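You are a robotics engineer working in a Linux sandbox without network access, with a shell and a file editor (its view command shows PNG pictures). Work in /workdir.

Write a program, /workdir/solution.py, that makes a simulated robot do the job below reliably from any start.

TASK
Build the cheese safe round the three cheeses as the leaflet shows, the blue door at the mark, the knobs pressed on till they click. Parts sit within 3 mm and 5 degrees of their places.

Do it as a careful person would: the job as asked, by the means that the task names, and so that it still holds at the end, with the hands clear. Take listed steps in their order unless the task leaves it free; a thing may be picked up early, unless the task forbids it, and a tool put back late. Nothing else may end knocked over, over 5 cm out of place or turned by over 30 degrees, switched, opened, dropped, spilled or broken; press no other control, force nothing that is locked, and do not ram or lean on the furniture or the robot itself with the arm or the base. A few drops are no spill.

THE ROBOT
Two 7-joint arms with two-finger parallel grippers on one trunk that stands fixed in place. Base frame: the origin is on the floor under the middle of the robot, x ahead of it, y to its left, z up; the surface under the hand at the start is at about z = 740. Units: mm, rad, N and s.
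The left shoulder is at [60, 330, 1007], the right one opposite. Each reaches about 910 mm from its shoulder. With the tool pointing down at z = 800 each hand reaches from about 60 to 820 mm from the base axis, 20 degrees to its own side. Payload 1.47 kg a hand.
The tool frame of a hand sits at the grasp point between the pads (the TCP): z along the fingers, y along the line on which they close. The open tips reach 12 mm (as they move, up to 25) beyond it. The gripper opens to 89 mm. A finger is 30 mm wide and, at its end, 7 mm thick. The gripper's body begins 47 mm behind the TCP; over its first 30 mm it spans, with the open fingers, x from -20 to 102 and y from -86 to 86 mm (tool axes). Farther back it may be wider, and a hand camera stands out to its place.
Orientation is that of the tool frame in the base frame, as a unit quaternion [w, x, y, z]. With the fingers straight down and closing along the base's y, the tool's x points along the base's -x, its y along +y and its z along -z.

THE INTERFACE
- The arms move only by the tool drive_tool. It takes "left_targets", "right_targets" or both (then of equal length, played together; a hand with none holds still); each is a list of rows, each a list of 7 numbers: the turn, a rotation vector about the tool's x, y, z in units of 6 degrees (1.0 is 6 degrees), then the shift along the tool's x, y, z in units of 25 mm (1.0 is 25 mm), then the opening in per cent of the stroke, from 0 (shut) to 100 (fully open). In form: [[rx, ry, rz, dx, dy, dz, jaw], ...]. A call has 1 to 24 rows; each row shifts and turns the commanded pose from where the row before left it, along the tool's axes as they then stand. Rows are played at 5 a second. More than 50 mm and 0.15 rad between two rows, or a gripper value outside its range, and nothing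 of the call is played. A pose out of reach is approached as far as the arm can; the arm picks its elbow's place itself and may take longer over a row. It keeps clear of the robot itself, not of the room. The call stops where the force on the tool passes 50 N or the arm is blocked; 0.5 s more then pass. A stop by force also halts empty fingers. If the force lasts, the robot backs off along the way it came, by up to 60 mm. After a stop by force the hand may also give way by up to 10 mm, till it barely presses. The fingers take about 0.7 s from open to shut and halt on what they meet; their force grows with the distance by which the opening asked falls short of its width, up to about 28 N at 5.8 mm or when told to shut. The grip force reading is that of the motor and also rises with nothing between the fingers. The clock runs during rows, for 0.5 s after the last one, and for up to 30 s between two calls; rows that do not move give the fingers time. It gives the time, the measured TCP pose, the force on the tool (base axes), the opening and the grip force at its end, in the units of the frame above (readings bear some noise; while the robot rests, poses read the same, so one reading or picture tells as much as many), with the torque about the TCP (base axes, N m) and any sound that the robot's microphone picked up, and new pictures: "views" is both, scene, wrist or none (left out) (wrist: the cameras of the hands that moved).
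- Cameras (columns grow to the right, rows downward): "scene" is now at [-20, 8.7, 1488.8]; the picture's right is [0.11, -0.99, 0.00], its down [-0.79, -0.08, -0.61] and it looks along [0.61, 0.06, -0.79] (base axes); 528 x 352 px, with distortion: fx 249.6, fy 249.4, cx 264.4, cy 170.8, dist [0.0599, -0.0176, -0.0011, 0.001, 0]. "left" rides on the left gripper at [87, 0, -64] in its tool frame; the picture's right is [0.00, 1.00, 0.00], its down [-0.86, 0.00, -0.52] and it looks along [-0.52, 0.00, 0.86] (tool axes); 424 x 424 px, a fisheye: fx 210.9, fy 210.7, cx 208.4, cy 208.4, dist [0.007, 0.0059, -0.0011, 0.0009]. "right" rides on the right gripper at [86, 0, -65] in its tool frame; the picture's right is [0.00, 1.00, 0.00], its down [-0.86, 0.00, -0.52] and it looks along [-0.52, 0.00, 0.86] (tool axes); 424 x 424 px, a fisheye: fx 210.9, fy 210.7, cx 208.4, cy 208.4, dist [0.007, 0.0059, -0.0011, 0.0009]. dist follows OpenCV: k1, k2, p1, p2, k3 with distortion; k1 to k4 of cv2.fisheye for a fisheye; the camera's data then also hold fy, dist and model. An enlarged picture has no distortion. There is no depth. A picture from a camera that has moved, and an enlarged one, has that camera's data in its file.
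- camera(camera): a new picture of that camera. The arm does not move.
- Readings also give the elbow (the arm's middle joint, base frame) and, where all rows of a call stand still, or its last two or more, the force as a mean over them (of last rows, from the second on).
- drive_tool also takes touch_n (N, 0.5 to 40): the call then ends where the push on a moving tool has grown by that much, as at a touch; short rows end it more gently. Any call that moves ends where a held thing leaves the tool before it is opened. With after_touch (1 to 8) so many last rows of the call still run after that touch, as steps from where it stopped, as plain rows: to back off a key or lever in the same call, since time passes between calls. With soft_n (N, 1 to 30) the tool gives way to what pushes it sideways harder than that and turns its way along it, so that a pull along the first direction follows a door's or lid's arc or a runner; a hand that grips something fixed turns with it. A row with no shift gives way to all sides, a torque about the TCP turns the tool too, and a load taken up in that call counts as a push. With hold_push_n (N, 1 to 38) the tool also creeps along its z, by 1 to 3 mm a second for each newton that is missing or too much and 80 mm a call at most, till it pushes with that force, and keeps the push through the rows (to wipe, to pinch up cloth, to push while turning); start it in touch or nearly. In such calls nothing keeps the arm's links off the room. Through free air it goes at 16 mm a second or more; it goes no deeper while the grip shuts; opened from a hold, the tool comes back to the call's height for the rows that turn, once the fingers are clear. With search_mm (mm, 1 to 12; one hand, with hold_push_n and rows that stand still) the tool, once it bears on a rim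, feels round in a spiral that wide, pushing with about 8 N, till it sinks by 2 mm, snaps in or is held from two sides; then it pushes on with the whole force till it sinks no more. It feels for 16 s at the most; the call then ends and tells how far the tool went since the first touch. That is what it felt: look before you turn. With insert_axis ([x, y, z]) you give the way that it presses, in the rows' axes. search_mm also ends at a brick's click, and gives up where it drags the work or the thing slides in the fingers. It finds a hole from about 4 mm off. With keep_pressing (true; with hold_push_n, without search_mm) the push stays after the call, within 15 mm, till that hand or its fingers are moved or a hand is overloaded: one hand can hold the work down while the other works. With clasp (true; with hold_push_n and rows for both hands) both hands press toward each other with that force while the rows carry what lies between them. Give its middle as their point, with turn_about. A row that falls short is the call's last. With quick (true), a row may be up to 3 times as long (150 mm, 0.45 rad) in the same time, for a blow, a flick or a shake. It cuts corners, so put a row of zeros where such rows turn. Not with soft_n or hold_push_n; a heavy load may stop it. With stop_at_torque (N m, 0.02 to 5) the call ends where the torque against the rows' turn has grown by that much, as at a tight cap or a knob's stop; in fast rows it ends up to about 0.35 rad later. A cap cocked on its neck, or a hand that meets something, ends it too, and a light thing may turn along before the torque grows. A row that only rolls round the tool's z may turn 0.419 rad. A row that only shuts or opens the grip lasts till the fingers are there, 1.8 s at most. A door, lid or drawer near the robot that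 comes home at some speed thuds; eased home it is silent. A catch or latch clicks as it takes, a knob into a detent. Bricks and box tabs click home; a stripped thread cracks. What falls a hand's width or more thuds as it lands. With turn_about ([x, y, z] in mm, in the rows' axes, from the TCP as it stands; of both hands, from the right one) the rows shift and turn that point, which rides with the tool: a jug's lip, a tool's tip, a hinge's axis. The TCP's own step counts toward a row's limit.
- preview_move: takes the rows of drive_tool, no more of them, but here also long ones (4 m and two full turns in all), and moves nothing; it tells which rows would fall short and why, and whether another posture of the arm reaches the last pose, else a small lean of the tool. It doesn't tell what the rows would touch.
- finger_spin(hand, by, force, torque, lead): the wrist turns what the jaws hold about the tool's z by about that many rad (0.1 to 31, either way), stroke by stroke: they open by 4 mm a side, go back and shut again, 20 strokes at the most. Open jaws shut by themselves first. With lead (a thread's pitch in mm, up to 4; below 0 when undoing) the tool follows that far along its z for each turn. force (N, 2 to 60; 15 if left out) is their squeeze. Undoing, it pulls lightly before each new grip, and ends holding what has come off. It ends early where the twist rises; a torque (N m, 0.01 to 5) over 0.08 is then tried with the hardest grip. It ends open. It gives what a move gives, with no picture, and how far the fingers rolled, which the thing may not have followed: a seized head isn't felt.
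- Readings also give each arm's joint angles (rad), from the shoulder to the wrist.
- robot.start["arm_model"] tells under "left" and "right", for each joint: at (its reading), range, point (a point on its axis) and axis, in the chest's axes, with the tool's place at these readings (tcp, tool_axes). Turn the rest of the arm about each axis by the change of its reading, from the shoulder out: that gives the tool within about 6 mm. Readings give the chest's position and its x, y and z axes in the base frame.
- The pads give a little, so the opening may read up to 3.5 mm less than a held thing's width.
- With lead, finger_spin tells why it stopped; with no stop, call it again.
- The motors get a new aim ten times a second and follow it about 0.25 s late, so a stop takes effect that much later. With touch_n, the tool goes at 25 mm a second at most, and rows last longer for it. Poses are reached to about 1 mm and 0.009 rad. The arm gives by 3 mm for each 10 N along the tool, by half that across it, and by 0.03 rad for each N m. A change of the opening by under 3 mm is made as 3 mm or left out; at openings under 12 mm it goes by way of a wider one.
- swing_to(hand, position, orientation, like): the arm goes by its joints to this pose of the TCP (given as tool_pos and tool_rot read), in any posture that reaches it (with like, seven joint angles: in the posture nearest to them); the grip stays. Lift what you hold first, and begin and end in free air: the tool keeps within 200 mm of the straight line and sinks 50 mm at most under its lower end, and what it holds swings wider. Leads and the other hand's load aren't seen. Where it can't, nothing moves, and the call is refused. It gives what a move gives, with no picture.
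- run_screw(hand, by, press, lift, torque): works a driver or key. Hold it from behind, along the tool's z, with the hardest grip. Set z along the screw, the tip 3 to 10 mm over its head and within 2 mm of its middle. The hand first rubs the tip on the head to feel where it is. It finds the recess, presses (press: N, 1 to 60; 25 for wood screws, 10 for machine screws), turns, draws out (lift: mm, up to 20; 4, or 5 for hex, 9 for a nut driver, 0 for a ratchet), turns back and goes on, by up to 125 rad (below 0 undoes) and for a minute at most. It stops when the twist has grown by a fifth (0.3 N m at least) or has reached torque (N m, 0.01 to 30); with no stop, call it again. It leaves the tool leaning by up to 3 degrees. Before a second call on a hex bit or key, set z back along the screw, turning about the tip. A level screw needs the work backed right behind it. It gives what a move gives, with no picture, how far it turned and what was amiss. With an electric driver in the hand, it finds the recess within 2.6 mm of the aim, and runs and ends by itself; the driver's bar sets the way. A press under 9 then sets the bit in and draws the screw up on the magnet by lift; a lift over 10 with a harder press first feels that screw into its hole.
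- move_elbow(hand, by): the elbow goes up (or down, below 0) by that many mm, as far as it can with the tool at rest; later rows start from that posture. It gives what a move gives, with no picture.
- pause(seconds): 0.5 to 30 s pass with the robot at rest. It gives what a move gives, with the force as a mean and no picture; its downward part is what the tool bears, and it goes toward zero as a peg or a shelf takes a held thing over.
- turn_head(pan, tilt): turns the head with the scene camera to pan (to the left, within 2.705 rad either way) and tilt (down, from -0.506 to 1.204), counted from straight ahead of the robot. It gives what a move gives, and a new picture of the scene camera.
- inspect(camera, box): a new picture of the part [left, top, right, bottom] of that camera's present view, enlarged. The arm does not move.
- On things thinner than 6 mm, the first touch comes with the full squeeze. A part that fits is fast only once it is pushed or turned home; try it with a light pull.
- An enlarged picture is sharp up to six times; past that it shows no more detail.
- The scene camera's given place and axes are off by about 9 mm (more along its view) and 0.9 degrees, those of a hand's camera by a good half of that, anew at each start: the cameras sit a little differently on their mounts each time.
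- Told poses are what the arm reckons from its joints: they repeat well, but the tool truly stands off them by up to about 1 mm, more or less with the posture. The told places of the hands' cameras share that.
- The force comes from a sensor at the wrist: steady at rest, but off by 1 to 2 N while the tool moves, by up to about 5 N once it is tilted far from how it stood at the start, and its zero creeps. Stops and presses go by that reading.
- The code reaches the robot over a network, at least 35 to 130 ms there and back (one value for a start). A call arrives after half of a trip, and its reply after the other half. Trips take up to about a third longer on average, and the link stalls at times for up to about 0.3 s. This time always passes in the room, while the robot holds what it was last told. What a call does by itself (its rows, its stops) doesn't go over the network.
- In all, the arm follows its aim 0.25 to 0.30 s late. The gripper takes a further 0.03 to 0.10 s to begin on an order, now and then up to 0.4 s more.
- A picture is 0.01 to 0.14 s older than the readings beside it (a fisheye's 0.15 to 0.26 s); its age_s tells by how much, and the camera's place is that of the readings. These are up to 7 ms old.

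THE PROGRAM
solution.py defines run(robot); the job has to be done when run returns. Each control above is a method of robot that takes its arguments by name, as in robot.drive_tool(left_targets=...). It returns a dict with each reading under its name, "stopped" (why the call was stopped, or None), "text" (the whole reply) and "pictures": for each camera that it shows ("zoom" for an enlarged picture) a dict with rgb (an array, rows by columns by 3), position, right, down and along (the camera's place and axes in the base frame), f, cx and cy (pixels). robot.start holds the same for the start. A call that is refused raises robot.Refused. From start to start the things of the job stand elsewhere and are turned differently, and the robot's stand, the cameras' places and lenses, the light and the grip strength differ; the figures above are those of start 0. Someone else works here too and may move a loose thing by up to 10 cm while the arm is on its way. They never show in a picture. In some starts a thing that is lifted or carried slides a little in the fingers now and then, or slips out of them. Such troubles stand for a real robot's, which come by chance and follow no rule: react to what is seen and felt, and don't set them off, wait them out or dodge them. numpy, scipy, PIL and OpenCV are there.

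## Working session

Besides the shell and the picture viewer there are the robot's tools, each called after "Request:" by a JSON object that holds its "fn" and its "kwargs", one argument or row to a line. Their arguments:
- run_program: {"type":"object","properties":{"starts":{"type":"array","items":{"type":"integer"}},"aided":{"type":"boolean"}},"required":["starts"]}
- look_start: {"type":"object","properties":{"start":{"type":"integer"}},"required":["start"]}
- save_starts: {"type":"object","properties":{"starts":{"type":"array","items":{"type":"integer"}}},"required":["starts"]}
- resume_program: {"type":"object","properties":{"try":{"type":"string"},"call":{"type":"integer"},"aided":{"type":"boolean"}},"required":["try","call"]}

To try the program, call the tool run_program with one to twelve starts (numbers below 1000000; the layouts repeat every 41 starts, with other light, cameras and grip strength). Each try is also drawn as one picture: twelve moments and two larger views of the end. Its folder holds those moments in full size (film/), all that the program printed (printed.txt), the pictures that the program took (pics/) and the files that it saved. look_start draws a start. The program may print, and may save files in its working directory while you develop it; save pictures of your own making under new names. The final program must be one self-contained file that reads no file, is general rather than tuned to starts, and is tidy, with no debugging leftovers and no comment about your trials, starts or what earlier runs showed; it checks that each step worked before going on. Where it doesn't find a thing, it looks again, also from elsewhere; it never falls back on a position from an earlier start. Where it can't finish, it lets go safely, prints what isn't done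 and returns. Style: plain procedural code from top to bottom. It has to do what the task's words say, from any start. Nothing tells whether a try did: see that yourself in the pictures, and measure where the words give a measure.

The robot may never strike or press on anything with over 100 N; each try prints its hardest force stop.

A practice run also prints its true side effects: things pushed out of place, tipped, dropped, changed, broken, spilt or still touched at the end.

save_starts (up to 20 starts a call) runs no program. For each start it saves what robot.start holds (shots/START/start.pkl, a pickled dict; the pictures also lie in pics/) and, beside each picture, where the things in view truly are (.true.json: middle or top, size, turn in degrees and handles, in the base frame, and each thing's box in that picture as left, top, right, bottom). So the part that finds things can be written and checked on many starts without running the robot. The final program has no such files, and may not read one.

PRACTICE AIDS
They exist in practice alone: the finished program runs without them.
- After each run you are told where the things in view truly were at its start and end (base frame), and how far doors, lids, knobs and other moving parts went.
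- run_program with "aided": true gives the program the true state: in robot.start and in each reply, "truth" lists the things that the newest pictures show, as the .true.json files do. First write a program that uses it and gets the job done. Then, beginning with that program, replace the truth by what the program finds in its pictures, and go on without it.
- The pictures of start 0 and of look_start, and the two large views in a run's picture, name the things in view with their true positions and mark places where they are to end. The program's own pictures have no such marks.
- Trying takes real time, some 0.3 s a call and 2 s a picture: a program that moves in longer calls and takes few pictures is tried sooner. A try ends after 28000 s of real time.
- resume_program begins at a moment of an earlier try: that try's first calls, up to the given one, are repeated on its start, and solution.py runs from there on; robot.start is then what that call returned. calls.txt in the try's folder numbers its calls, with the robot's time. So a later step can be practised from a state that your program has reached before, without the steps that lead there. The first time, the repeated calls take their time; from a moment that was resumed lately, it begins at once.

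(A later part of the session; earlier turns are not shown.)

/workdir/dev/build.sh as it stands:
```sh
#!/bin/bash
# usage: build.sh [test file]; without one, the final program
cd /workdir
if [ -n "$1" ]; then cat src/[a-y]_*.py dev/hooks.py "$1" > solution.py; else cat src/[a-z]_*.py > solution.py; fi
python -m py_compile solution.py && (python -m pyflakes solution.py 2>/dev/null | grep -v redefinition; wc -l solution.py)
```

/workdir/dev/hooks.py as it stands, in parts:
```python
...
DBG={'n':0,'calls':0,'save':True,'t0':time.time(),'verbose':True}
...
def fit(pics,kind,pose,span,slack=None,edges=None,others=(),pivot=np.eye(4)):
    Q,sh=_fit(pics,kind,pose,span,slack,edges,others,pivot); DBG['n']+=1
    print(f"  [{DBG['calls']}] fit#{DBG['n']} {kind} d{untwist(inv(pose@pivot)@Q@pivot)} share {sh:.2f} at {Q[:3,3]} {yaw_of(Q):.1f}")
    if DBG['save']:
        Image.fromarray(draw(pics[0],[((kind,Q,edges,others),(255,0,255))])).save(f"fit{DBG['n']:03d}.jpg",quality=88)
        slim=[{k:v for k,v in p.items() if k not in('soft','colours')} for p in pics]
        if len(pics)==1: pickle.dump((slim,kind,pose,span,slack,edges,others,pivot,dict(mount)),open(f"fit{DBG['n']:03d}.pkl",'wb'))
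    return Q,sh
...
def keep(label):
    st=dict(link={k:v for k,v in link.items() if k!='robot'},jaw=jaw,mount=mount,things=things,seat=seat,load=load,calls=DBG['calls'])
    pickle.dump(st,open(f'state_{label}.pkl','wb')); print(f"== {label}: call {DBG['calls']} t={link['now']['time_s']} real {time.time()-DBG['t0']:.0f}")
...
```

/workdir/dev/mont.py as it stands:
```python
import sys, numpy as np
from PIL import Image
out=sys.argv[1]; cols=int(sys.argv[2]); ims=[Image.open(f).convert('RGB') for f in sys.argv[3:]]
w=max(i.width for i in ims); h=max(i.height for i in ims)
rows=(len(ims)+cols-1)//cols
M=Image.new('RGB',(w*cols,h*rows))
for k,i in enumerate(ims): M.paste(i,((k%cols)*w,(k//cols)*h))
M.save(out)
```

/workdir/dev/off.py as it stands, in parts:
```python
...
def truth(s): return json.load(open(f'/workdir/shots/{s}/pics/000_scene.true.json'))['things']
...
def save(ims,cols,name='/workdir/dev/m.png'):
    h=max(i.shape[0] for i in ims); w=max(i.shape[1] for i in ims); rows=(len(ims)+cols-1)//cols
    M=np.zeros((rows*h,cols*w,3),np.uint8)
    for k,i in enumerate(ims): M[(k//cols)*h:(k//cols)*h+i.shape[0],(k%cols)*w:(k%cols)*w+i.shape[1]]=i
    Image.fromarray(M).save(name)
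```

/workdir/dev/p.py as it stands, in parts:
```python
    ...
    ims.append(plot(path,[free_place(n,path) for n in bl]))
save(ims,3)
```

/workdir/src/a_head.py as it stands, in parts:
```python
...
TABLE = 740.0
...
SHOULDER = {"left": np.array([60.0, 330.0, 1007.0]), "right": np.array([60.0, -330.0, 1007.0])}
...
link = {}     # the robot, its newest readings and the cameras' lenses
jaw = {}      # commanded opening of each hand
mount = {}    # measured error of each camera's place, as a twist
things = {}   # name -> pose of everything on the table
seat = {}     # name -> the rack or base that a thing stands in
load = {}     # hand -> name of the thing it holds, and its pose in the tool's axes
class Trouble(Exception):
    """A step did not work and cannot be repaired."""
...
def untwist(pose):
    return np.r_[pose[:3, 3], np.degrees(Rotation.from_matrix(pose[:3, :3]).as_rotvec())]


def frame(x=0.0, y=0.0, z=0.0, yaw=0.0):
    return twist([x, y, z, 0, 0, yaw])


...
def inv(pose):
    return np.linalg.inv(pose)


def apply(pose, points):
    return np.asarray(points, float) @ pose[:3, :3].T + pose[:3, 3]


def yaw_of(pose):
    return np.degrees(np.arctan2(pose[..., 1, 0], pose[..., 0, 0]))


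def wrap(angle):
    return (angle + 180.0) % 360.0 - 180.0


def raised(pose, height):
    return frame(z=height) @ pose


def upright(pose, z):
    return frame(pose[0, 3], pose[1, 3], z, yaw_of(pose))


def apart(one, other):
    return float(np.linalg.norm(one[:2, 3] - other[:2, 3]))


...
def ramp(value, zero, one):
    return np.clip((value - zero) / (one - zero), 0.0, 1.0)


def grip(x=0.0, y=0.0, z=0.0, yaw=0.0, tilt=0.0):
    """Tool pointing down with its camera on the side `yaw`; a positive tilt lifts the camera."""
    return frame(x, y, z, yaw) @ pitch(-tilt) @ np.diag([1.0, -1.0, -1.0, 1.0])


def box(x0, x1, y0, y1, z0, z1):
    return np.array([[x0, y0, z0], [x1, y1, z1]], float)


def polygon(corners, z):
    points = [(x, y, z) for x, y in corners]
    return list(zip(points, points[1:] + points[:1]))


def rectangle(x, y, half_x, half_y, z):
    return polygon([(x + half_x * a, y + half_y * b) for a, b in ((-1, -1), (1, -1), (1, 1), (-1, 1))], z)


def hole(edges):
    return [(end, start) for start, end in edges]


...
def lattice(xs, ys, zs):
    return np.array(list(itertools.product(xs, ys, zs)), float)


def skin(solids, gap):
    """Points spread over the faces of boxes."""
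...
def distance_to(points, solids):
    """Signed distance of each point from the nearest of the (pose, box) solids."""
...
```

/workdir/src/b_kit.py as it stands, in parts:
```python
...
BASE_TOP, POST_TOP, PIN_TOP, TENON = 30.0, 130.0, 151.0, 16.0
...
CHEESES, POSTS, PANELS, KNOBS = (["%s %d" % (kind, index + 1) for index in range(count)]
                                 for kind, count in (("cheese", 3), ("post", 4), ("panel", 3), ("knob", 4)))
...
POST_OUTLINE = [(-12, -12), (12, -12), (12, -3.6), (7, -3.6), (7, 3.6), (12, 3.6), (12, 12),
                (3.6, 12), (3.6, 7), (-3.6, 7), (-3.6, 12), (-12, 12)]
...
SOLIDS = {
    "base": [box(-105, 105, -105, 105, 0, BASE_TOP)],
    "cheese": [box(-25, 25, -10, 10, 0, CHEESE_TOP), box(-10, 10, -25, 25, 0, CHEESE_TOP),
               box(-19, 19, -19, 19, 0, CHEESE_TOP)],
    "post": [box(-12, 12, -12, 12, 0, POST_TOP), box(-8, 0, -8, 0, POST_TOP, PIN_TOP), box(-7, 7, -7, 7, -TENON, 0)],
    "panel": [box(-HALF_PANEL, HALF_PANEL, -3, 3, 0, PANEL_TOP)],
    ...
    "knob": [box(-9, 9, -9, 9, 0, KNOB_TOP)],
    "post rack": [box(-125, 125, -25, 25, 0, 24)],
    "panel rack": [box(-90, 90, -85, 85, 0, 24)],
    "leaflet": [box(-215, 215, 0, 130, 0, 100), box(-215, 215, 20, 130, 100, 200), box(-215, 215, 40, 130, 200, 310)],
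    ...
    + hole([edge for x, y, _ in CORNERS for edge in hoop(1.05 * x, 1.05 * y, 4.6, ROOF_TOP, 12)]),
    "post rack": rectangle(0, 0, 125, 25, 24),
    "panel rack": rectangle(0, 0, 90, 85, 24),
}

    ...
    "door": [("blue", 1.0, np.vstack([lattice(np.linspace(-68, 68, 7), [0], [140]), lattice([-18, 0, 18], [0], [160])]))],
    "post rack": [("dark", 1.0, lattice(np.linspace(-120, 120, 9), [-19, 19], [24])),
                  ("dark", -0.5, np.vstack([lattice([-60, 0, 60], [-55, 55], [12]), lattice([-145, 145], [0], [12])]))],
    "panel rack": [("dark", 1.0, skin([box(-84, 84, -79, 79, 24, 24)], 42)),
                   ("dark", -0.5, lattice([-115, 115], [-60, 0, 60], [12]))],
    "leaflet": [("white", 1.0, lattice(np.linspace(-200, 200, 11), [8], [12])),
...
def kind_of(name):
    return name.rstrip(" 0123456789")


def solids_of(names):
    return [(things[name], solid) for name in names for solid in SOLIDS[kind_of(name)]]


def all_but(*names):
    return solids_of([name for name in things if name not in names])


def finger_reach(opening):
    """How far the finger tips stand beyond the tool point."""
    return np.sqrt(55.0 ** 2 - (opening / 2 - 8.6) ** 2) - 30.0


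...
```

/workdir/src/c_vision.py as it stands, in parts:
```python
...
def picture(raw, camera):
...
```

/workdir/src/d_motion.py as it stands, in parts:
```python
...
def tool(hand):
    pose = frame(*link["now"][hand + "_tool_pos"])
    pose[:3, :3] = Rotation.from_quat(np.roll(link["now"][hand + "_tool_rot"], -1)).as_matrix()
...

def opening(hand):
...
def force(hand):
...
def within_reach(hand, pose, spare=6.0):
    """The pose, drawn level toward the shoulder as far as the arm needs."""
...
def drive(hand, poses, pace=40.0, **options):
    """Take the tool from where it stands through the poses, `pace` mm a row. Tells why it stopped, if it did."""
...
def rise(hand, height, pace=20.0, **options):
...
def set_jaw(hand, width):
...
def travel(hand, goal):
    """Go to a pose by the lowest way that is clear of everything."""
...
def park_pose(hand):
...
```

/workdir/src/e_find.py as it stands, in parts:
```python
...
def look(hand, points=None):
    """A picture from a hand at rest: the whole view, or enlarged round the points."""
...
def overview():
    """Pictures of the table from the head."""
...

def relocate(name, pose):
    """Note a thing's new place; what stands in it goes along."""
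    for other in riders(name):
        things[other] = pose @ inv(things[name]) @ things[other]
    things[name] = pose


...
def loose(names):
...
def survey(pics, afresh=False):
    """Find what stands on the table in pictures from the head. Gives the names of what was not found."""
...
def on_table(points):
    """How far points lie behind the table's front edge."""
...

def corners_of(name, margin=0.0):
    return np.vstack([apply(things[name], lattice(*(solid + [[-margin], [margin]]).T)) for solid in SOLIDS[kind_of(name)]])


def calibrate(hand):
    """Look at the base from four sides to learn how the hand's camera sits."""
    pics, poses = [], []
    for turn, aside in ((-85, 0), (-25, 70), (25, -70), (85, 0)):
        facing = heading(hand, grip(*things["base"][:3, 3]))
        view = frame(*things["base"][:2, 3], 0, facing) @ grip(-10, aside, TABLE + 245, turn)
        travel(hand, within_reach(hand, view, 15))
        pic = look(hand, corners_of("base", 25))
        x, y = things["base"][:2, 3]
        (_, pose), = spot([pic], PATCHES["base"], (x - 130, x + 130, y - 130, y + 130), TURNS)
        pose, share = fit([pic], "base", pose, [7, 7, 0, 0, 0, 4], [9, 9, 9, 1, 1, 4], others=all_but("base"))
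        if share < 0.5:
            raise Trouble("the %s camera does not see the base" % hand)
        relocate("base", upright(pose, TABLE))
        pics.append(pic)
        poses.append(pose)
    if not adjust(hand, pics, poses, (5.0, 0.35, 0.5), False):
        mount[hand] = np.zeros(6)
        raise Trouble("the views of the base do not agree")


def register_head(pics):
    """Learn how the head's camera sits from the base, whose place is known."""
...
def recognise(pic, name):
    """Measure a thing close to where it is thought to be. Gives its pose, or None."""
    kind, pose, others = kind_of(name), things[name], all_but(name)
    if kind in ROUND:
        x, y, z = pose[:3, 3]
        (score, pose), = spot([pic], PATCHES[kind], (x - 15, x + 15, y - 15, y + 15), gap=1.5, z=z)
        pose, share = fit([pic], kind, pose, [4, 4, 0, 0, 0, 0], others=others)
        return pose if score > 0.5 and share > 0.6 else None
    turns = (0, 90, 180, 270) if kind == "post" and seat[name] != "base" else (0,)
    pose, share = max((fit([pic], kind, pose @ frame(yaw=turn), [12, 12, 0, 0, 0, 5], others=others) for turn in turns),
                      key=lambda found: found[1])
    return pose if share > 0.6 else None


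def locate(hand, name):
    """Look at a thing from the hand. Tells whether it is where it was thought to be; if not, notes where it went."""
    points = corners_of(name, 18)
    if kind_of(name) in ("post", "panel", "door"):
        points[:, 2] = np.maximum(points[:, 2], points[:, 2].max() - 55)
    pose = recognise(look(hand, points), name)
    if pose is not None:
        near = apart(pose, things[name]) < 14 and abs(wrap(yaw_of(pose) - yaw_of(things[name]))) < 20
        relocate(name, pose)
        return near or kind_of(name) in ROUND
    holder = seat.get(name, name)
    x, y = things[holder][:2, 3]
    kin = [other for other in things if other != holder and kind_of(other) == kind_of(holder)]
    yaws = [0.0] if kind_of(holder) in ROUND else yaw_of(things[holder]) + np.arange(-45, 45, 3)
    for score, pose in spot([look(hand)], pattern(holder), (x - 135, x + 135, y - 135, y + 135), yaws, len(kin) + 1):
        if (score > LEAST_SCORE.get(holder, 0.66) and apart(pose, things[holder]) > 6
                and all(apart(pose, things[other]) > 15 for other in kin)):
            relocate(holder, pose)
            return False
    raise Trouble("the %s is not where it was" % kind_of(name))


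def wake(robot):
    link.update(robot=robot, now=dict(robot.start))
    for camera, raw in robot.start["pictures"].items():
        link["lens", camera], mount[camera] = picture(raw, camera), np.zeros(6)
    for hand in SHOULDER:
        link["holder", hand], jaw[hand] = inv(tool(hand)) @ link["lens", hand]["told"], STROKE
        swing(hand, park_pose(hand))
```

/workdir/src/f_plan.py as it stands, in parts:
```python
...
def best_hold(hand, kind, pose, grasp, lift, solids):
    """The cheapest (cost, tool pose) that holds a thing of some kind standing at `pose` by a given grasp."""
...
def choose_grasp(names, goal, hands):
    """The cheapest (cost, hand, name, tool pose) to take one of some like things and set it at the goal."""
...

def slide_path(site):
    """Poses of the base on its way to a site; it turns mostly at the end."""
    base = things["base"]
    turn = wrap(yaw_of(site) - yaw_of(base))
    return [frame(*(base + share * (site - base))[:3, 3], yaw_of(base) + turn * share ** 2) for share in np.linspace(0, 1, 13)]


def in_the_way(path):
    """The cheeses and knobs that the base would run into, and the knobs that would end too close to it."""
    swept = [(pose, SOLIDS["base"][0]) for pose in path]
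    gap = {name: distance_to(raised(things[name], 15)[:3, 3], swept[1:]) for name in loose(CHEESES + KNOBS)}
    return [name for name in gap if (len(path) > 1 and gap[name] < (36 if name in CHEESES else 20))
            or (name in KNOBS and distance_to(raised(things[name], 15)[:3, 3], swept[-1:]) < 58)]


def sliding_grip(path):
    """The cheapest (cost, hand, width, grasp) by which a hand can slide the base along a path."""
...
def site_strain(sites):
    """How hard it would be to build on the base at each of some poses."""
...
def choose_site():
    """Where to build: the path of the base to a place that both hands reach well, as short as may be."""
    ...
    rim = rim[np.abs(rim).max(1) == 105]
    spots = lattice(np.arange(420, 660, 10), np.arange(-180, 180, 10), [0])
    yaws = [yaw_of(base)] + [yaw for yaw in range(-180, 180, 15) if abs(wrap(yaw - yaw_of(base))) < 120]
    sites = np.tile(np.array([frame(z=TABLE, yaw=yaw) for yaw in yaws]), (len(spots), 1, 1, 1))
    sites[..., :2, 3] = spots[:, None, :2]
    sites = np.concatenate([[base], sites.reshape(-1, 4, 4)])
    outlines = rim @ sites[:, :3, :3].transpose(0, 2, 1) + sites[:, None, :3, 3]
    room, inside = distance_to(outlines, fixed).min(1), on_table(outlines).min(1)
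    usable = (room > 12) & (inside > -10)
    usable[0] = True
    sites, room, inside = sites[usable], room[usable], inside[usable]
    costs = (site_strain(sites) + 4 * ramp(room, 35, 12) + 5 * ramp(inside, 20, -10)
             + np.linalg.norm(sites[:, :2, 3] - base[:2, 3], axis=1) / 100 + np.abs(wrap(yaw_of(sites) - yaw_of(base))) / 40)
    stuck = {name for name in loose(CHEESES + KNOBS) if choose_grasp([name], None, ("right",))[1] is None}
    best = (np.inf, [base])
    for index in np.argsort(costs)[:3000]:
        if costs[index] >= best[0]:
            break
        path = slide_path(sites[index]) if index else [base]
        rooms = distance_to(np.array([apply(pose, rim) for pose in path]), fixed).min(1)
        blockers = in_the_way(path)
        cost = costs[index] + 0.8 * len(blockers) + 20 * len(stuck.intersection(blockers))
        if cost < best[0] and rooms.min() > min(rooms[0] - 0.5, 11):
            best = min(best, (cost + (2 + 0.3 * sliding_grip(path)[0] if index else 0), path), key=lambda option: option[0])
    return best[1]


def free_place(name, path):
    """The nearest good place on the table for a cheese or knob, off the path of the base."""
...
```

View /workdir/dev/m.png

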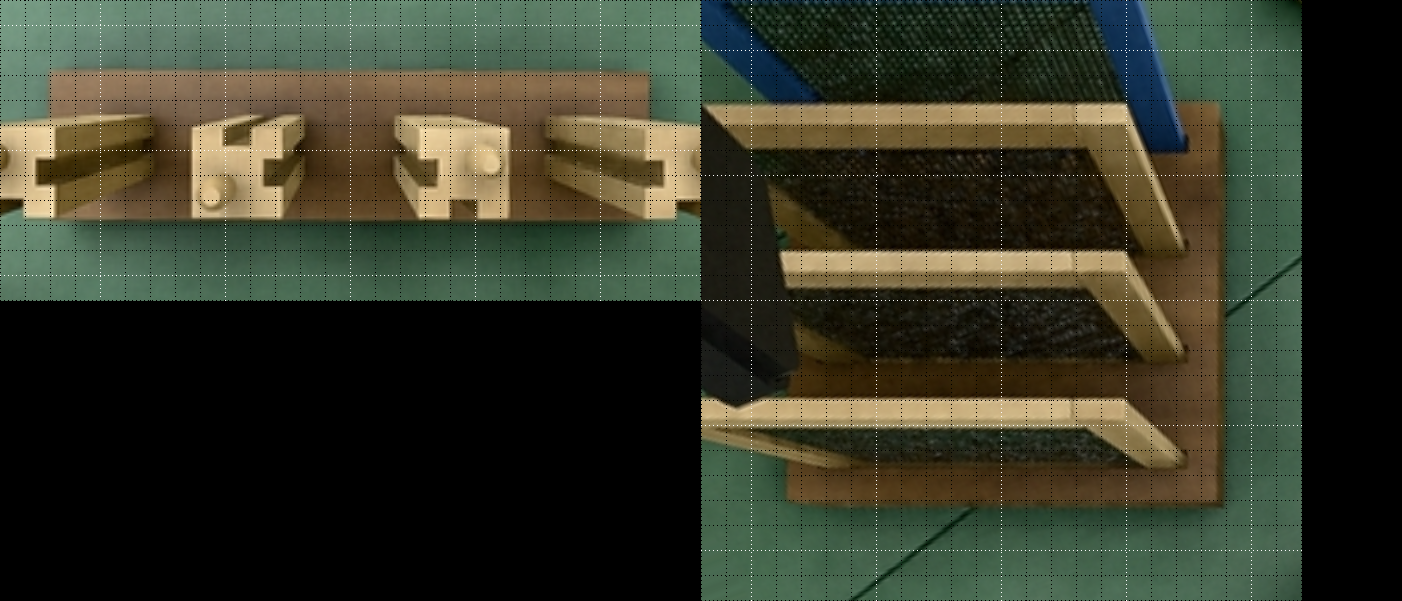

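```bash
cd /workdir; python - <<'EOF'
s=open('/workdir/src/b_kit.py').read()
s=s.replace('box(-125, 125, -25, 25, 0, 24)','box(-120, 120, -30, 30, 0, 24)').replace('box(-90, 90, -85, 85, 0, 24)','box(-87, 87, -81, 81, 0, 24)')
s=s.replace('''    "post rack": rectangle(0, 0, 125, 25, 24),
    "panel rack": rectangle(0, 0, 90, 85, 24),
''','')
s=s.replace('lattice(np.linspace(-120, 120, 9), [-19, 19], [24])','lattice(np.linspace(-116, 116, 9), [-26, 26], [24])')
s=s.replace('lattice([-60, 0, 60], [-55, 55], [12]), lattice([-145, 145], [0], [12])','lattice([-60, 0, 60], [-42, 42], [12]), lattice([-131, 131], [-15, 15], [12])')
s=s.replace('box(-84, 84, -79, 79, 24, 24)','box(-83, 83, -77, 77, 24, 24)').replace('lattice([-115, 115], [-60, 0, 60], [12])','lattice([-102, 102], [-60, 0, 60], [12])')
open('/workdir/src/b_kit.py','w').write(s)
EOF
cat >> dev/p.py <<'EOF'
if len(sys.argv)==2:
    for n in ('post rack','roof','base'): print(n,things[n][:2,3],yaw_of(things[n]))
    for n,r in (('post','grooved'),('panel','gauze')): print([ (things[f'{n} {i+1}'][:2,3]-x['centre'][:2]) for i,x in enumerate([x for x in truth(s) if r in x['name']])])
    fixed=solids_of(["post rack", "panel rack", "roof", "leaflet"]); rim = skin([box(-105, 105, -105, 105, 5, 5)], 21.0)
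    for x in(550,560,570):
      for y in(-30,-20,-10,0):
        S=frame(x,y,740,-90); print(x,y,site_strain(S[None]),on_table(apply(S,rim)).min().round(),distance_to(np.array([apply(pose, rim) for pose in slide_path(S)]), fixed).min(1).round())
EOF
python dev/p.py 4
```

```text
4 [] site [630.  30.] turn -38 dL 644 strain [112.12] grip 1.2 ('right', 51) ['knob 1', 'knob 2', 'knob 4'] 1.0s
post rack [519. 237.] -93.0
roof [ 726. -243.] -9.0
base [711.  60.] -81.0
[array([-8.29, -1.12]), array([-9.43, -1.04]), array([-9.57, -0.96]), array([-10.71,  -0.88])]
[array([-1.91, -2.7 ]), array([-1.97, -1.9 ]), array([-2.03, -1.1 ])]
550 -30 [11.61] -9.0 [29. 34. 21.  8. -4.  3.  7. 10. 17. 14.  7. -1. -5.]
550 -20 [10.4] -9.0 [29. 34. 21.  8. -4. -1.  2.  4. 10. 14. 15.  8.  0.]
550 -10 [9.33] -9.0 [29. 33. 21.  8. -4. -5. -3.  1.  4.  6. 12. 15.  9.]
550 0 [7.78] -9.0 [29. 33. 21.  8. -5. -5. -5. -4. -3. -1.  3.  6. 11.]
560 -30 [13.29] 1.0 [29. 34. 22. 11. -1.  3.  6. 12. 17. 15.  8.  0. -5.]
560 -20 [12.07] 1.0 [29. 34. 22. 11. -1. -1.  1.  7. 10. 15. 15.  6. -1.]
560 -10 [10.9] 1.0 [29. 34. 22. 10. -1. -5. -3.  1.  3.  8. 11. 15.  9.]
560 0 [9.82] 1.0 [29. 34. 22. 10. -1. -5. -5. -4. -3.  1.  3.  7. 11.]
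570 -30 [15.47] 11.0 [29. 35. 24. 13.  3.  3.  7. 13. 17. 13.  5. -2. -5.]
570 -20 [14.39] 11.0 [29. 35. 24. 13.  2. -1.  2.  7. 10. 16. 13.  7.  0.]
570 -10 [12.61] 11.0 [29. 35. 24. 13.  2. -5. -0.  1.  4.  8. 12. 16. 10.]
570 0 [11.45] 11.0 [29. 34. 24. 13.  2. -5. -5. -5. -1.  1.  5.  7. 11.]
```

```bash
cd /workdir; python - <<'EOF'
s=open('/workdir/src/b_kit.py').read()
s=s.replace('lattice(np.linspace(-116, 116, 9), [-26, 26], [24])','lattice(np.linspace(-116, 116, 9), [-27, 27], [2, 24])')
s=s.replace('lattice([-60, 0, 60], [-42, 42], [12]), lattice([-131, 131], [-15, 15], [12])','lattice([-60, 0, 60], [-38, 38], [0, 24]), lattice([-128, 128], [0], [0, 24])')
open('/workdir/src/b_kit.py','w').write(s)
s=open('/workdir/src/f_plan.py').read()
a=s.index('def slide_path('); b=s.index('def in_the_way(')
s=s[:a]+'''def slide_path(site, rim, solids):
    """The (room, poses) of the roomiest of a few ways for the base to a site."""
    base, shares = things["base"], np.linspace(0, 1, 13)
    (x, y, _), turn = base[:3, 3], wrap(yaw_of(site) - yaw_of(base))
    best = (-np.inf, [base])
    for sideways, turning in itertools.product((1, 0.6, 1.7), (1, 0.4, 2.5)):
        path = [frame(x + (site[0, 3] - x) * share, y + (site[1, 3] - y) * share ** sideways, TABLE,
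                      yaw_of(base) + turn * share ** turning) for share in shares]
        rooms = distance_to(np.array([apply(pose, rim) for pose in path]), solids).min(1)
        room = 20.0 if rooms.min() > rooms[0] - 1 else min(rooms.min(), 20.0)
        best = max(best, (room, path), key=lambda option: option[0])
        if room > min(19, rooms[-1] - 1):
            break
    return best


'''+s[b:]
a=s.index('        path = slide_path(sites[index]) if index'); b=s.index('            best = min(best, (cost + (2 + 0.3')
s=s[:a]+'''        room, path = slide_path(sites[index], rim, fixed) if index else (20.0, [base])
        blockers = in_the_way(path)
        cost = costs[index] + 6 * ramp(room, 18, 2) + 0.8 * len(blockers) + 20 * len(stuck.intersection(blockers))
        if cost < best[0] and room > 1:
'''+s[b:]
s=s.replace('(room > 12) & (inside > -10)','(room > 8) & (inside > -10)').replace('4 * ramp(room, 35, 12)','4 * ramp(room, 35, 8)').replace('[:3000]','[:600]')
open('/workdir/src/f_plan.py','w').write(s)
s=open('/workdir/dev/p.py').read()
s=s[:s.index('if len(sys.argv)==2:')]+'''    print('    rack err',np.mean([ (things[f'post {i+1}'][:2,3]-x['centre'][:2]) for i,x in enumerate([x for x in truth(s) if 'grooved' in x['name']])],0),np.mean([ (things[f'panel {i+1}'][:2,3]-x['centre'][:2]) for i,x in enumerate([x for x in truth(s) if 'gauze' in x['name']])],0))
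save(ims,3)
'''
s=s.replace("\nsave(ims,3)\n    print","\n    print")
open('/workdir/dev/p.py','w').write(s)
EOF
python dev/p.py
```

```text
0 [] site [530. -70.] turn -15 dL 617 strain [9.44] grip 1.3 ('right', 51) ['cheese 1', 'knob 2', 'knob 3', 'knob 4'] 1.3s
    rack err [0.5 3. ] [2.34 1.68]
1 [] site [520.  60.] turn 7 dL 533 strain [1.65] grip 0.0 ('right', 28) ['knob 2', 'knob 3'] 3.2s
    rack err [-1.5  2. ] [-1.07  1.95]
2 [] site [540. 100.] turn 1 dL 532 strain [1.8] grip 0.3 ('right', 28) ['knob 1', 'knob 2', 'knob 3'] 4.8s
    rack err [2.25 5.  ] [-8.07 -5.29]
3 [] site [510.  40.] turn -1 dL 535 strain [1.47] grip 0.0 ('right', 28) ['knob 2', 'knob 3'] 4.7s
    rack err [-4.75  1.  ] [-5.21 -2.63]
4 [] site [550.   0.] turn -98 dL 591 strain [7.89] grip 2.2 ('left', 28) ['knob 1', 'knob 2', 'knob 3', 'knob 4'] 1.3s
    rack err [-0.5  2. ] [-1.97 -1.9 ]
5 [] site [480. -20.] turn 1 dL 547 strain [1.63] grip 0.0 ('right', 28) ['knob 1', 'knob 2', 'knob 3', 'knob 4'] 1.9s
    rack err [-1.  1.] [-8.95 -1.44]
6 [] site [530.  70.] turn 8 dL 537 strain [1.81] grip 0.0 ('right', 28) ['knob 1', 'knob 2', 'knob 3', 'knob 4'] 4.1s
    rack err [-0.75 -1.25] [2.59 1.29]
7 [] site [550. 100.] turn -26 dL 541 strain [1.91] grip 1.1 ('right', 51) ['knob 1', 'knob 2', 'knob 3', 'knob 4'] 4.2s
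    rack err [-0.5  4. ] [-5.41 -2.05]
8 [] site [540. 100.] turn 1 dL 532 strain [1.76] grip 0.0 ('right', 28) ['knob 1', 'knob 3', 'knob 4'] 4.8s
    rack err [-4.5  1.5] [-1.32  2.01]
9 [] site [580.  40.] turn 49 dL 595 strain [5.67] grip 1.2 ('right', 46) ['knob 1', 'knob 2', 'knob 3', 'knob 4'] 1.6s
    rack err [-1.5   4.25] [1.39 2.53]
10 [] site [510.  93.] turn -1 dL 509 strain [1.43] grip 0 (None, None) ['knob 3', 'knob 4'] 2.4s
    rack err [-1.25  2.  ] [-2.28 -1.44]
11 [] site [470. -40.] turn -9 dL 552 strain [1.97] grip 0.0 ('right', 28) ['cheese 1', 'knob 1', 'knob 2', 'knob 3', 'knob 4'] 2.9s
    rack err [-0.75  1.25] [-7.97 -1.1 ]
```

```bash
cd /workdir; python - <<'EOF'
s=open('/workdir/src/a_head.py').read()
s=s.replace('''def hole(edges):''','''def prism(corners, z0, z1):
    return polygon(corners, z0) + polygon(corners, z1) + [((x, y, z0), (x, y, z1)) for x, y in corners]


def cuboid(solid):
    (x0, y0, z0), (x1, y1, z1) = solid
    return prism([(x0, y0), (x1, y0), (x1, y1), (x0, y1)], z0, z1)


def hole(edges):''')
open('/workdir/src/a_head.py','w').write(s)
s=open('/workdir/src/b_kit.py').read()
s=s.replace('''LIT = (''','''HELD_EDGES = {"post": prism(POST_OUTLINE, 0, POST_TOP), "panel": cuboid(SOLIDS["panel"][0]),
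              "door": cuboid(SOLIDS["door"][0]) + cuboid(SOLIDS["door"][1])}
LIT = (''')
open('/workdir/src/b_kit.py','w').write(s)
s=open('/workdir/src/e_find.py').read()
s=s.replace('''def corners_of(name, margin=0.0):
    return np.vstack([apply(things[name], lattice(*(solid + [[-margin], [margin]]).T)) for solid in SOLIDS[kind_of(name)]])
''','''def corners_of(solids, margin):
    return np.vstack([apply(pose, lattice(*(solid + [[-margin], [margin]]).T)) for pose, solid in solids])


def carried():
    return [(tool(hand) @ held, solid) for hand, (name, held) in load.items() for solid in SOLIDS[kind_of(name)]]
''')
s=s.replace('corners_of("base", 25)','corners_of(solids_of(["base"]), 20)')
s=s.replace('kind_of(name), things[name], all_but(name)','kind_of(name), things[name], all_but(name) + carried()')
s=s.replace('''def locate(hand, name):''','''def locate(hand, name, pic=None):''')
s=s.replace('''    points = corners_of(name, 18)
    if kind_of(name) in ("post", "panel", "door"):
        points[:, 2] = np.maximum(points[:, 2], points[:, 2].max() - 55)
    pose = recognise(look(hand, points), name)
''','''    points = corners_of(solids_of([name]), 18)
    points[:, 2] = np.maximum(points[:, 2], points[:, 2].max() - 60)
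    pose = recognise(pic or look(hand, points), name)
''')
s=s.replace('''        relocate(name, pose)
        return near or''','''        if name == "roof" and name in seat:
            relocate("base", pose @ inv(things[name]) @ things["base"])
        relocate(name, pose)
        return near or''')
s=s.replace('''def wake(robot):''','''def measure_load(hand, pic):
    """See how the held thing lies in the fingers now."""
    name, held = load[hand]
    pose, share = fit([pic], kind_of(name), tool(hand) @ held, [5, 0, 6, 0, 5, 0], [2, 1, 1.5, 0.5, 2, 0.7],
                      HELD_EDGES.get(kind_of(name)), pivot=inv(held))
    if share < 0.4:
        raise Trouble("the %s is not seen in the fingers" % kind_of(name))
    load[hand] = name, inv(tool(hand)) @ pose


def wake(robot):''')
open('/workdir/src/e_find.py','w').write(s)
EOF
cat > src/g_steps.py <<'EOF'
# ---------------------------------------------------------------- handling

def take_turn(hand):
    """Let one hand work, with the other out of its way and its camera measured."""
    if link.setdefault("at work", hand) != hand:
        travel(link["at work"], park_pose(link["at work"]))
    link["at work"] = hand
    if not mount[hand].any():
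        calibrate(hand)


def hover(hand, pose, height):
    travel(hand, within_reach(hand, raised(pose, height), 4.0))


def pick_up(names, goal, hands):
    """Take one of some like things, by a grasp that suits its goal."""
    width, wide, above, free, _ = HANDLING[kind_of(names[0])]
    for _ in range(5):
        _, hand, name, pose = choose_grasp(names, goal, hands)
        if hand is None:
            raise Trouble("no hand can take a %s to its place" % kind_of(names[0]))
        grasp, jaw[hand] = inv(things[name]) @ pose, wide
        take_turn(hand)
        hover(hand, things[name] @ grasp, max(above, 170) if name == "roof" else above)
        if locate(hand, name):
            break
    else:
        raise Trouble("the %s does not stay in place" % kind_of(name))
    pose = things[name] @ grasp
    travel(hand, raised(pose, above))
    if drive(hand, [pose], 5.0, touch_n=6.0):
        rise(hand, pose[2, 3] + above - tool(hand)[2, 3])
        raise Trouble("the fingers met something on their way to the %s" % kind_of(name))
    set_jaw(hand, 0.0)
    if not -4.5 < opening(hand) - width < 2.5:
        let_go(hand, wide, above)
        raise Trouble("the fingers missed the %s" % kind_of(name))
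    held = inv(tool(hand)) @ things.pop(name)
    held[1, 3] = inv(grasp)[1, 3]
    load[hand] = name, held
    seat.pop(name, None)
    if rise(hand, free, 10.0):
        raise Trouble("the %s does not come free" % kind_of(name))
    return hand


def let_go(hand, wide, above):
    set_jaw(hand, wide)
    load.pop(hand, None)
    hold = within_reach(hand, raised(tool(hand), above), 2.0)
    drive(hand, [hold], 20.0)


def release(hand, pose, holder=None):
    """Leave the held thing standing at a pose."""
    name, _ = load[hand]
    things[name] = pose
    if holder:
        seat[name] = holder
    let_go(hand, *HANDLING[kind_of(name)][1:3])
    return name


def settle(hand, goal, point=(0, 0, 0), within=(0.6, 0.6, 1.0)):
    """Bring the held thing to a pose, so that one point of it is true within some mm along the thing's axes."""
    held = load[hand][1]
    drive(hand, [goal @ inv(held)], 15.0)
    for _ in range(7):
        miss = apply(goal, point) - apply(tool(hand) @ held, point)
        if (np.abs(miss @ goal[:3, :3]) < within).all():
            break
        drive(hand, [frame(*miss) @ tool(hand)])


def lower(hand, goal, touch):
    """Lower the held thing till it bears. Tells how far above its goal it stays."""
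    held = load[hand][1]
    rise(hand, goal[2, 3] - 2.0 - (tool(hand) @ held)[2, 3], 4.0, touch_n=touch)
    return (tool(hand) @ held)[2, 3] - goal[2, 3]


def bring(hand, place, points):
    """Carry the held thing over a place on the base, and look at it and at some points round the place.
    Gives the place, turned as the thing will stand in it, and the picture."""
    name, held = load[hand]
    over = HANDLING[kind_of(name)][4]
    cost, pose = best_hold(hand, kind_of(name), things["base"] @ place, inv(held), over, all_but())
    if cost >= BARRED:
        raise Trouble("the %s hand cannot bring the %s to its place" % (hand, kind_of(name)))
    turned = inv(things["base"]) @ pose @ held
    travel(hand, raised(pose, over))
    pic = look(hand, None if points is None else np.vstack([apply(things["base"] @ place, points), corners_of(carried(), 5)]))
    measure_load(hand, pic)
    return turned, pic


def set_aside(name, path):
    goal = free_place(name, path)
    hand = pick_up([name], goal, ("right",))
    held = load[hand][1]
    _, pose = best_hold(hand, kind_of(name), goal, inv(held), 30, all_but())
    travel(hand, raised(pose, 30))
    lower(hand, pose @ held, 4.0)
    release(hand, goal)


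def slide_base(path):
    """Pinch the base from above and slide it along a path."""
    _, hand, width, grasp = sliding_grip(path)
    if hand is None:
        raise Trouble("no hand can slide the base")
    take_turn(hand)
    jaw[hand] = width + 22.0
    hover(hand, things["base"] @ grasp, 120)
    if not locate(hand, "base"):
        return
    pose = things["base"] @ grasp
    travel(hand, raised(pose, 16))
    if drive(hand, [raised(pose, 3)], 4.0, touch_n=5.0):
        raise Trouble("the fingers met something on their way to the base")
    set_jaw(hand, width + 7.0)
    rise(hand, -8, 1.0, touch_n=3.0)
    rise(hand, 1.0 + finger_reach(width) - finger_reach(opening(hand)))
    set_jaw(hand, 0.0)
    if abs(opening(hand) - width) < 4:
        grasp = inv(things["base"]) @ tool(hand)
        drive(hand, [pose @ grasp for pose in path[1:]], 12.0)
        relocate("base", upright(tool(hand) @ inv(grasp), TABLE))
    let_go(hand, width + 12.0, 30)
    hover(hand, grip(*things["base"][:3, 3], yaw_of(tool(hand))), 220)
    locate(hand, "base")


def put_cheese(hand, place):
    place, pic = bring(hand, place, lattice([-110, 110], [-110, 110], [0]))
    if not locate(hand, "base", pic):
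        raise Trouble("the base has moved")
    goal = things["base"] @ place
    settle(hand, raised(goal, 9))
    if lower(hand, goal, 4.0) > 2.5:
        rise(hand, 20)
        raise Trouble("the cheese does not go into its ring")
    release(hand, goal, "base")


def put_post(hand, place):
    place, pic = bring(hand, place, lattice([-35, 45], [-35, 45], [0]))
    if not locate(hand, "base", pic):
        raise Trouble("the base has moved")
    goal = things["base"] @ place
    settle(hand, raised(goal, TENON + 4), (0, 0, -TENON))
    if lower(hand, goal, 8.0) > 2.5:
        rise(hand, 20)
        raise Trouble("the post does not go into its socket")
    name = release(hand, goal, "base")
    if not locate(hand, name) or apart(things[name], goal) > 3:
        raise Trouble("the post does not stand in its socket")


EOF
cat >> dev/hooks.py <<'EOF'
def trace(name,extra=lambda *a,**k:''):
    f=globals()[name]
    def g(*a,**k):
        r=f(*a,**k); h=a[0] if a and isinstance(a[0],str) and a[0] in SHOULDER else None
        s=f" pos {tool(h)[:3,3]} F {force(h)} w {opening(h)} g {link['now'][h+'_gripper_force']}" if h else ''
        print(f"  [{DBG['calls']}] {name} t={link['now']['time_s']} {[round(float(x),1) if not isinstance(x,str) else x for x in a if isinstance(x,(str,int,float))]} -> {round(r,2) if isinstance(r,float) else r if isinstance(r,(str,bool)) else ''}{s} {extra(*a,**k)}")
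        return r
    globals()[name]=g
for n in('set_jaw','lower'): trace(n)
trace('adjust',lambda c,*a:f"{mount[c]} {things['base'][:2,3]} {yaw_of(things['base']):.2f}")
trace('settle',lambda h,goal,point=(0,0,0),*a,**k:f"miss {(apply(goal,point)-apply(tool(h)@load[h][1],point))@goal[:3,:3]} rot {untwist(inv(goal)@tool(h)@load[h][1])[3:]}")
EOF
cat > dev/r2.py <<'EOF'
trace('rise')
def run(robot):
    wake(robot)
    pics=overview(); survey(pics,True); take_turn('right'); register_head(pics); print(survey(pics,True)); keep('survey')
    path=choose_site(); print('site',path[-1][:2,3],yaw_of(path[-1]),in_the_way(path))
    for n in in_the_way(path): set_aside(n,path)
    keep('cleared')
    slide_base(path); keep('slid')
    for place in PLACES['cheese']:
        h=pick_up(loose(CHEESES),things['base']@place,HANDS['cheese']); put_cheese(h,place)
    keep('cheeses')
EOF
dev/build.sh dev/r2.py
```

```text
1229 solution.py
```

Request:
{"fn": "run_program", "kwargs": {
  "starts": [1]
}}

```text
start 1: the program crashed; ended at 102 s after 68 calls; force stops 0; side effects: none; picture: runs/012_start1/film.png
truly, at the start (base frame, mm): cheese safe base middle [583.0, 57.0, 757.0], turned -172.0 degrees; small round cheese middle [394.0, -62.0, 758.0], turned -5.0 degrees; small round cheese middle [481.0, -224.0, 758.0], turned -90.0 degrees; small round cheese middle [423.0, -344.0, 758.0], turned 95.0 degrees; grooved post middle [360.0, 379.0, 831.0], turned -89.0 degrees; grooved post middle [361.0, 319.0, 831.0], turned -89.0 degrees; grooved post middle [362.0, 259.0, 831.0], turned 91.0 degrees; grooved post middle [363.0, 199.0, 831.0], turned 1.0 degrees; gauze panel middle [479.0, 353.0, 810.0], turned -99.0 degrees; gauze panel middle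 [520.0, 346.0, 810.0], turned -99.0 degrees; gauze panel middle [562.0, 340.0, 810.0], turned -99.0 degrees; sliding door panel middle [605.0, 333.0, 829.0], turned -99.0 degrees; cheese safe roof middle [711.0, -273.0, 757.0], turned 153.0 degrees; post knob middle [352.0, 24.0, 750.0], turned 150.0 degrees; post knob middle [390.0, 124.0, 750.0], turned 153.0 degrees; post knob middle [412.0, 36.0, 750.0], turned -169.0 degrees
truly, at the end (base frame, mm): cheese safe base middle [521.0, 61.0, 757.0], turned -164.0 degrees; small round cheese middle [394.0, -62.0, 758.0], turned -5.0 degrees; small round cheese middle [481.0, -224.0, 758.0], turned -90.0 degrees; small round cheese middle [423.0, -344.0, 758.0], turned 95.0 degrees; grooved post middle [360.0, 379.0, 831.0], turned -89.0 degrees; grooved post middle [361.0, 319.0, 831.0], turned -89.0 degrees; grooved post middle [362.0, 259.0, 831.0], turned 91.0 degrees; grooved post middle [363.0, 199.0, 831.0], turned 1.0 degrees; gauze panel middle [479.0, 353.0, 810.0], turned -99.0 degrees; gauze panel middle [520.0, 346.0, 810.0], turned -99.0 degrees; gauze panel middle [562.0, 340.0, 810.0], turned -99.0 degrees; sliding door panel middle [605.0, 333.0, 829.0], turned -99.0 degrees; cheese safe roof middle [711.0, -273.0, 757.0], turned 153.0 degrees; post knob middle [352.0, 24.0, 750.0], turned 150.0 degrees; post knob middle [384.0, -153.0, 750.0], turned 153.0 degrees; post knob middle [384.0, -225.0, 750.0], turned 176.0 degrees
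 on the row's line, as far along as the tool got sound=None
  [41] rise t=70.1 ['right', -31.2, 4.0] -> stopped in row 8 (right hand): the force on the tool changed by as much as was asked; the commanded pose now lies on the row's line, as far along as the tool got pos [ 384.7 -224.3  767.9] F [-0.2 -0.1  0.6] w 18.4 g 25.3 
  [41] lower t=70.1 ['right', 4.0] -> -0.4 pos [ 384.7 -224.3  767.9] F [-0.2 -0.1  0.6] w 18.4 g 25.3 
  [42] set_jaw t=71.1 ['right', 42.0] ->  pos [ 384.7 -224.3  767.9] F [-0.3 -0.1  0.2] w 42.4 g 0.0 
== cleared: call 43 t=72.2 real 105
  [46] fit#8 base d[-0.86  0.22  0.    0.    0.   -1.13] share 0.94 at [582.88  56.91 740.  ] -172.1
  [49] set_jaw t=81.7 ['right', 35.0] ->  pos [565.2  54.6 798.6] F [-0.1 -0.2 -0.3] w 35.6 g 0.1 
  [50] drive_tool t=83.9 stopped=stopped in row 8 (right hand): the force on the tool changed by as much as was asked; the commanded pose now lies on the row's line, as far along as the tool got sound=None
  [50] rise t=83.9 ['right', -8.0, 1.0] -> stopped in row 8 (right hand): the force on the tool changed by as much as was asked; the commanded pose now lies on the row's line, as far along as the tool got pos [565.4  55.1 794. ] F [-0.5 -0.3  0.8] w 35.6 g 0.1 
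  [51] rise t=84.6 ['right', 1.5] ->  pos [565.2  55.  795. ] F [-0.4 -0.3  0.2] w 35.6 g 0.1 
  [52] set_jaw t=85.6 ['right', 0.0] ->  pos [565.9  52.9 795.2] F [-1.6 -3.   0.9] w 27.2 g 25.3 
  [54] set_jaw t=89.5 ['right', 40.0] ->  pos [502.4  55.3 795.4] F [-0.5 -0.1 -0.1] w 40.0 g 0.1 
  [58] fit#9 base d[-0.62 -0.67  0.    0.    0.    0.26] share 0.93 at [521.14  61.22 740.  ] -164.1
== slid: call 58 t=93.5 real 135
  [61] fit#10 cheese d[ 5.08 -1.85  0.    0.    0.    0.  ] share 0.22 at [384.58 -70.85 740.  ] 0.0
  [66] fit#11 cheese d[ 2.31 -0.04  0.    0.    0.    0.  ] share 0.22 at [387.81 -69.04 740.  ] 0.0
Traceback (most recent call last):
  File "solution.py", line 1228, in run
    h=pick_up(loose(CHEESES),things['base']@place,HANDS['cheese']); put_cheese(h,place)
  File "solution.py", line 1037, in pick_up
    if locate(hand, name):
       ~~~~~~^^^^^^^^^^^^
  File "solution.py", line 814, in locate
    raise Trouble("the %s is not where it was" % kind_of(name))
<run_path>.Trouble: the cheese is not where it was
```

```bash
cd /workdir; cut -c1-230 runs/012_start1/printed.txt
```

```text
  [12] fit#1 base d[ 0.26 -2.92 -2.56 -0.41 -0.48 -0.06] share 0.95 at [583.34  58.86 737.44] -172.1
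  [15] fit#2 base d[ 0.79 -0.41 -3.13  0.2  -0.57 -0.06] share 0.91 at [581.5   58.15 736.87] -172.1
  [18] fit#3 base d[ 2.22 -2.61 -3.22  0.28 -0.26 -0.02] share 0.92 at [580.94  56.42 736.78] -172.0
  [21] fit#4 base d[-2.24  0.46 -2.63  0.27  0.29 -0.05] share 0.90 at [582.22  55.28 737.37] -172.0
  [21] adjust t=31.1 ['right', 0.0] ->  pos [573.3  50.5 985.2] F [ 0.  -0.2  0. ] w 88.8 g 0.1 [ 2.11  2.69 -2.5   0.41 -0.12 -0.01] [582.87  56.83] -172.09
  [21] fit#5 base d[-2.53 -1.35 -3.02 -0.83  0.41 -0.63] share 0.91 at [599.31  70.69 736.98] -172.6
  [21] adjust t=31.1 ['scene', 1.0] ->  [  5.49   3.34 -14.32  -0.34   0.45  -1.04] [582.87  56.83] -172.09
[]
== survey: call 21 t=31.1 real 47
site [520.  60.] -165.0 ['knob 2', 'knob 3']
  [24] fit#6 knob d[0.13 0.28 0.   0.   0.   0.  ] share 0.62 at [390.13 124.78 740.  ] 0.0
  [27] set_jaw t=47.0 ['right', 0.0] ->  pos [389.4 124.7 768.2] F [ 0.1 -0.3  0. ] w 18.8 g 25.2 
  [28] rise t=48.2 ['right', 20.0, 10.0] ->  pos [389.5 124.9 788.7] F [-0.1 -0.2 -0.2] w 18.8 g 24.4 
  [30] drive_tool t=53.7 stopped=stopped in row 8 (right hand): the force on the tool changed by as much as was asked; the commanded pose now lies on the row's line, as far along as the tool got sound=None
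  [30] rise t=53.7 ['right', -30.7, 4.0] -> stopped in row 8 (right hand): the force on the tool changed by as much as was asked; the commanded pose now lies on the row's line, as far along as the tool got pos [ 384.6 -152.3  767.
  [30] lower t=53.7 ['right', 4.0] -> -0.3 pos [ 384.6 -152.3  767.9] F [-0.1  0.1  0.5] w 18.8 g 24.8 
  [31] set_jaw t=54.9 ['right', 42.0] ->  pos [ 384.6 -152.3  767.9] F [-0.1  0.  -0.2] w 41.6 g 0.0 
  [35] fit#7 knob d[0.62 0.35 0.   0.   0.   0.  ] share 0.65 at [411.62  36.35 740.  ] 0.0
  [38] set_jaw t=63.6 ['right', 0.0] ->  pos [412.1  36.7 768.3] F [-0.6 -0.2  0.2] w 18.4 g 24.7 
  [39] rise t=64.8 ['right', 20.0, 10.0] ->  pos [411.8  36.4 787.9] F [-0.2 -0.5  0.4] w 18.4 g 24.8 
  [41] drive_tool t=70.1 stopped=stopped in row 8 (right hand): the force on the tool changed by as much as was asked; the commanded pose now lies on the row's line, as far along as the tool got sound=None
  [41] rise t=70.1 ['right', -31.2, 4.0] -> stopped in row 8 (right hand): the force on the tool changed by as much as was asked; the commanded pose now lies on the row's line, as far along as the tool got pos [ 384.7 -224.3  767.
  [41] lower t=70.1 ['right', 4.0] -> -0.4 pos [ 384.7 -224.3  767.9] F [-0.2 -0.1  0.6] w 18.4 g 25.3 
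  [42] set_jaw t=71.1 ['right', 42.0] ->  pos [ 384.7 -224.3  767.9] F [-0.3 -0.1  0.2] w 42.4 g 0.0 
== cleared: call 43 t=72.2 real 105
  [46] fit#8 base d[-0.86  0.22  0.    0.    0.   -1.13] share 0.94 at [582.88  56.91 740.  ] -172.1
  [49] set_jaw t=81.7 ['right', 35.0] ->  pos [565.2  54.6 798.6] F [-0.1 -0.2 -0.3] w 35.6 g 0.1 
  [50] drive_tool t=83.9 stopped=stopped in row 8 (right hand): the force on the tool changed by as much as was asked; the commanded pose now lies on the row's line, as far along as the tool got sound=None
  [50] rise t=83.9 ['right', -8.0, 1.0] -> stopped in row 8 (right hand): the force on the tool changed by as much as was asked; the commanded pose now lies on the row's line, as far along as the tool got pos [565.4  55.1 794. ] F
  [51] rise t=84.6 ['right', 1.5] ->  pos [565.2  55.  795. ] F [-0.4 -0.3  0.2] w 35.6 g 0.1 
  [52] set_jaw t=85.6 ['right', 0.0] ->  pos [565.9  52.9 795.2] F [-1.6 -3.   0.9] w 27.2 g 25.3 
  [54] set_jaw t=89.5 ['right', 40.0] ->  pos [502.4  55.3 795.4] F [-0.5 -0.1 -0.1] w 40.0 g 0.1 
  [58] fit#9 base d[-0.62 -0.67  0.    0.    0.    0.26] share 0.93 at [521.14  61.22 740.  ] -164.1
== slid: call 58 t=93.5 real 135
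  [61] fit#10 cheese d[ 5.08 -1.85  0.    0.    0.    0.  ] share 0.22 at [384.58 -70.85 740.  ] 0.0
  [66] fit#11 cheese d[ 2.31 -0.04  0.    0.    0.    0.  ] share 0.22 at [387.81 -69.04 740.  ] 0.0
Traceback (most recent call last):
  File "solution.py", line 1228, in run
    h=pick_up(loose(CHEESES),things['base']@place,HANDS['cheese']); put_cheese(h,place)
  File "solution.py", line 1037, in pick_up
    if locate(hand, name):
       ~~~~~~^^^^^^^^^^^^
  File "solution.py", line 814, in locate
    raise Trouble("the %s is not where it was" % kind_of(name))
<run_path>.Trouble: the cheese is not where it was
```

```bash
cd /workdir/runs/012_start1; ls pics | tail -8 | tr '\n' ' '; python ../../dev/mont.py ../../dev/m.png 3 fit010.jpg fit006.jpg $(ls pics/*right.png | tail -1)
```

```text
074_zoom.json 074_zoom.png 076_right.json 076_right.png 079_zoom.json 079_zoom.png 082_right.json 082_right.png 
```

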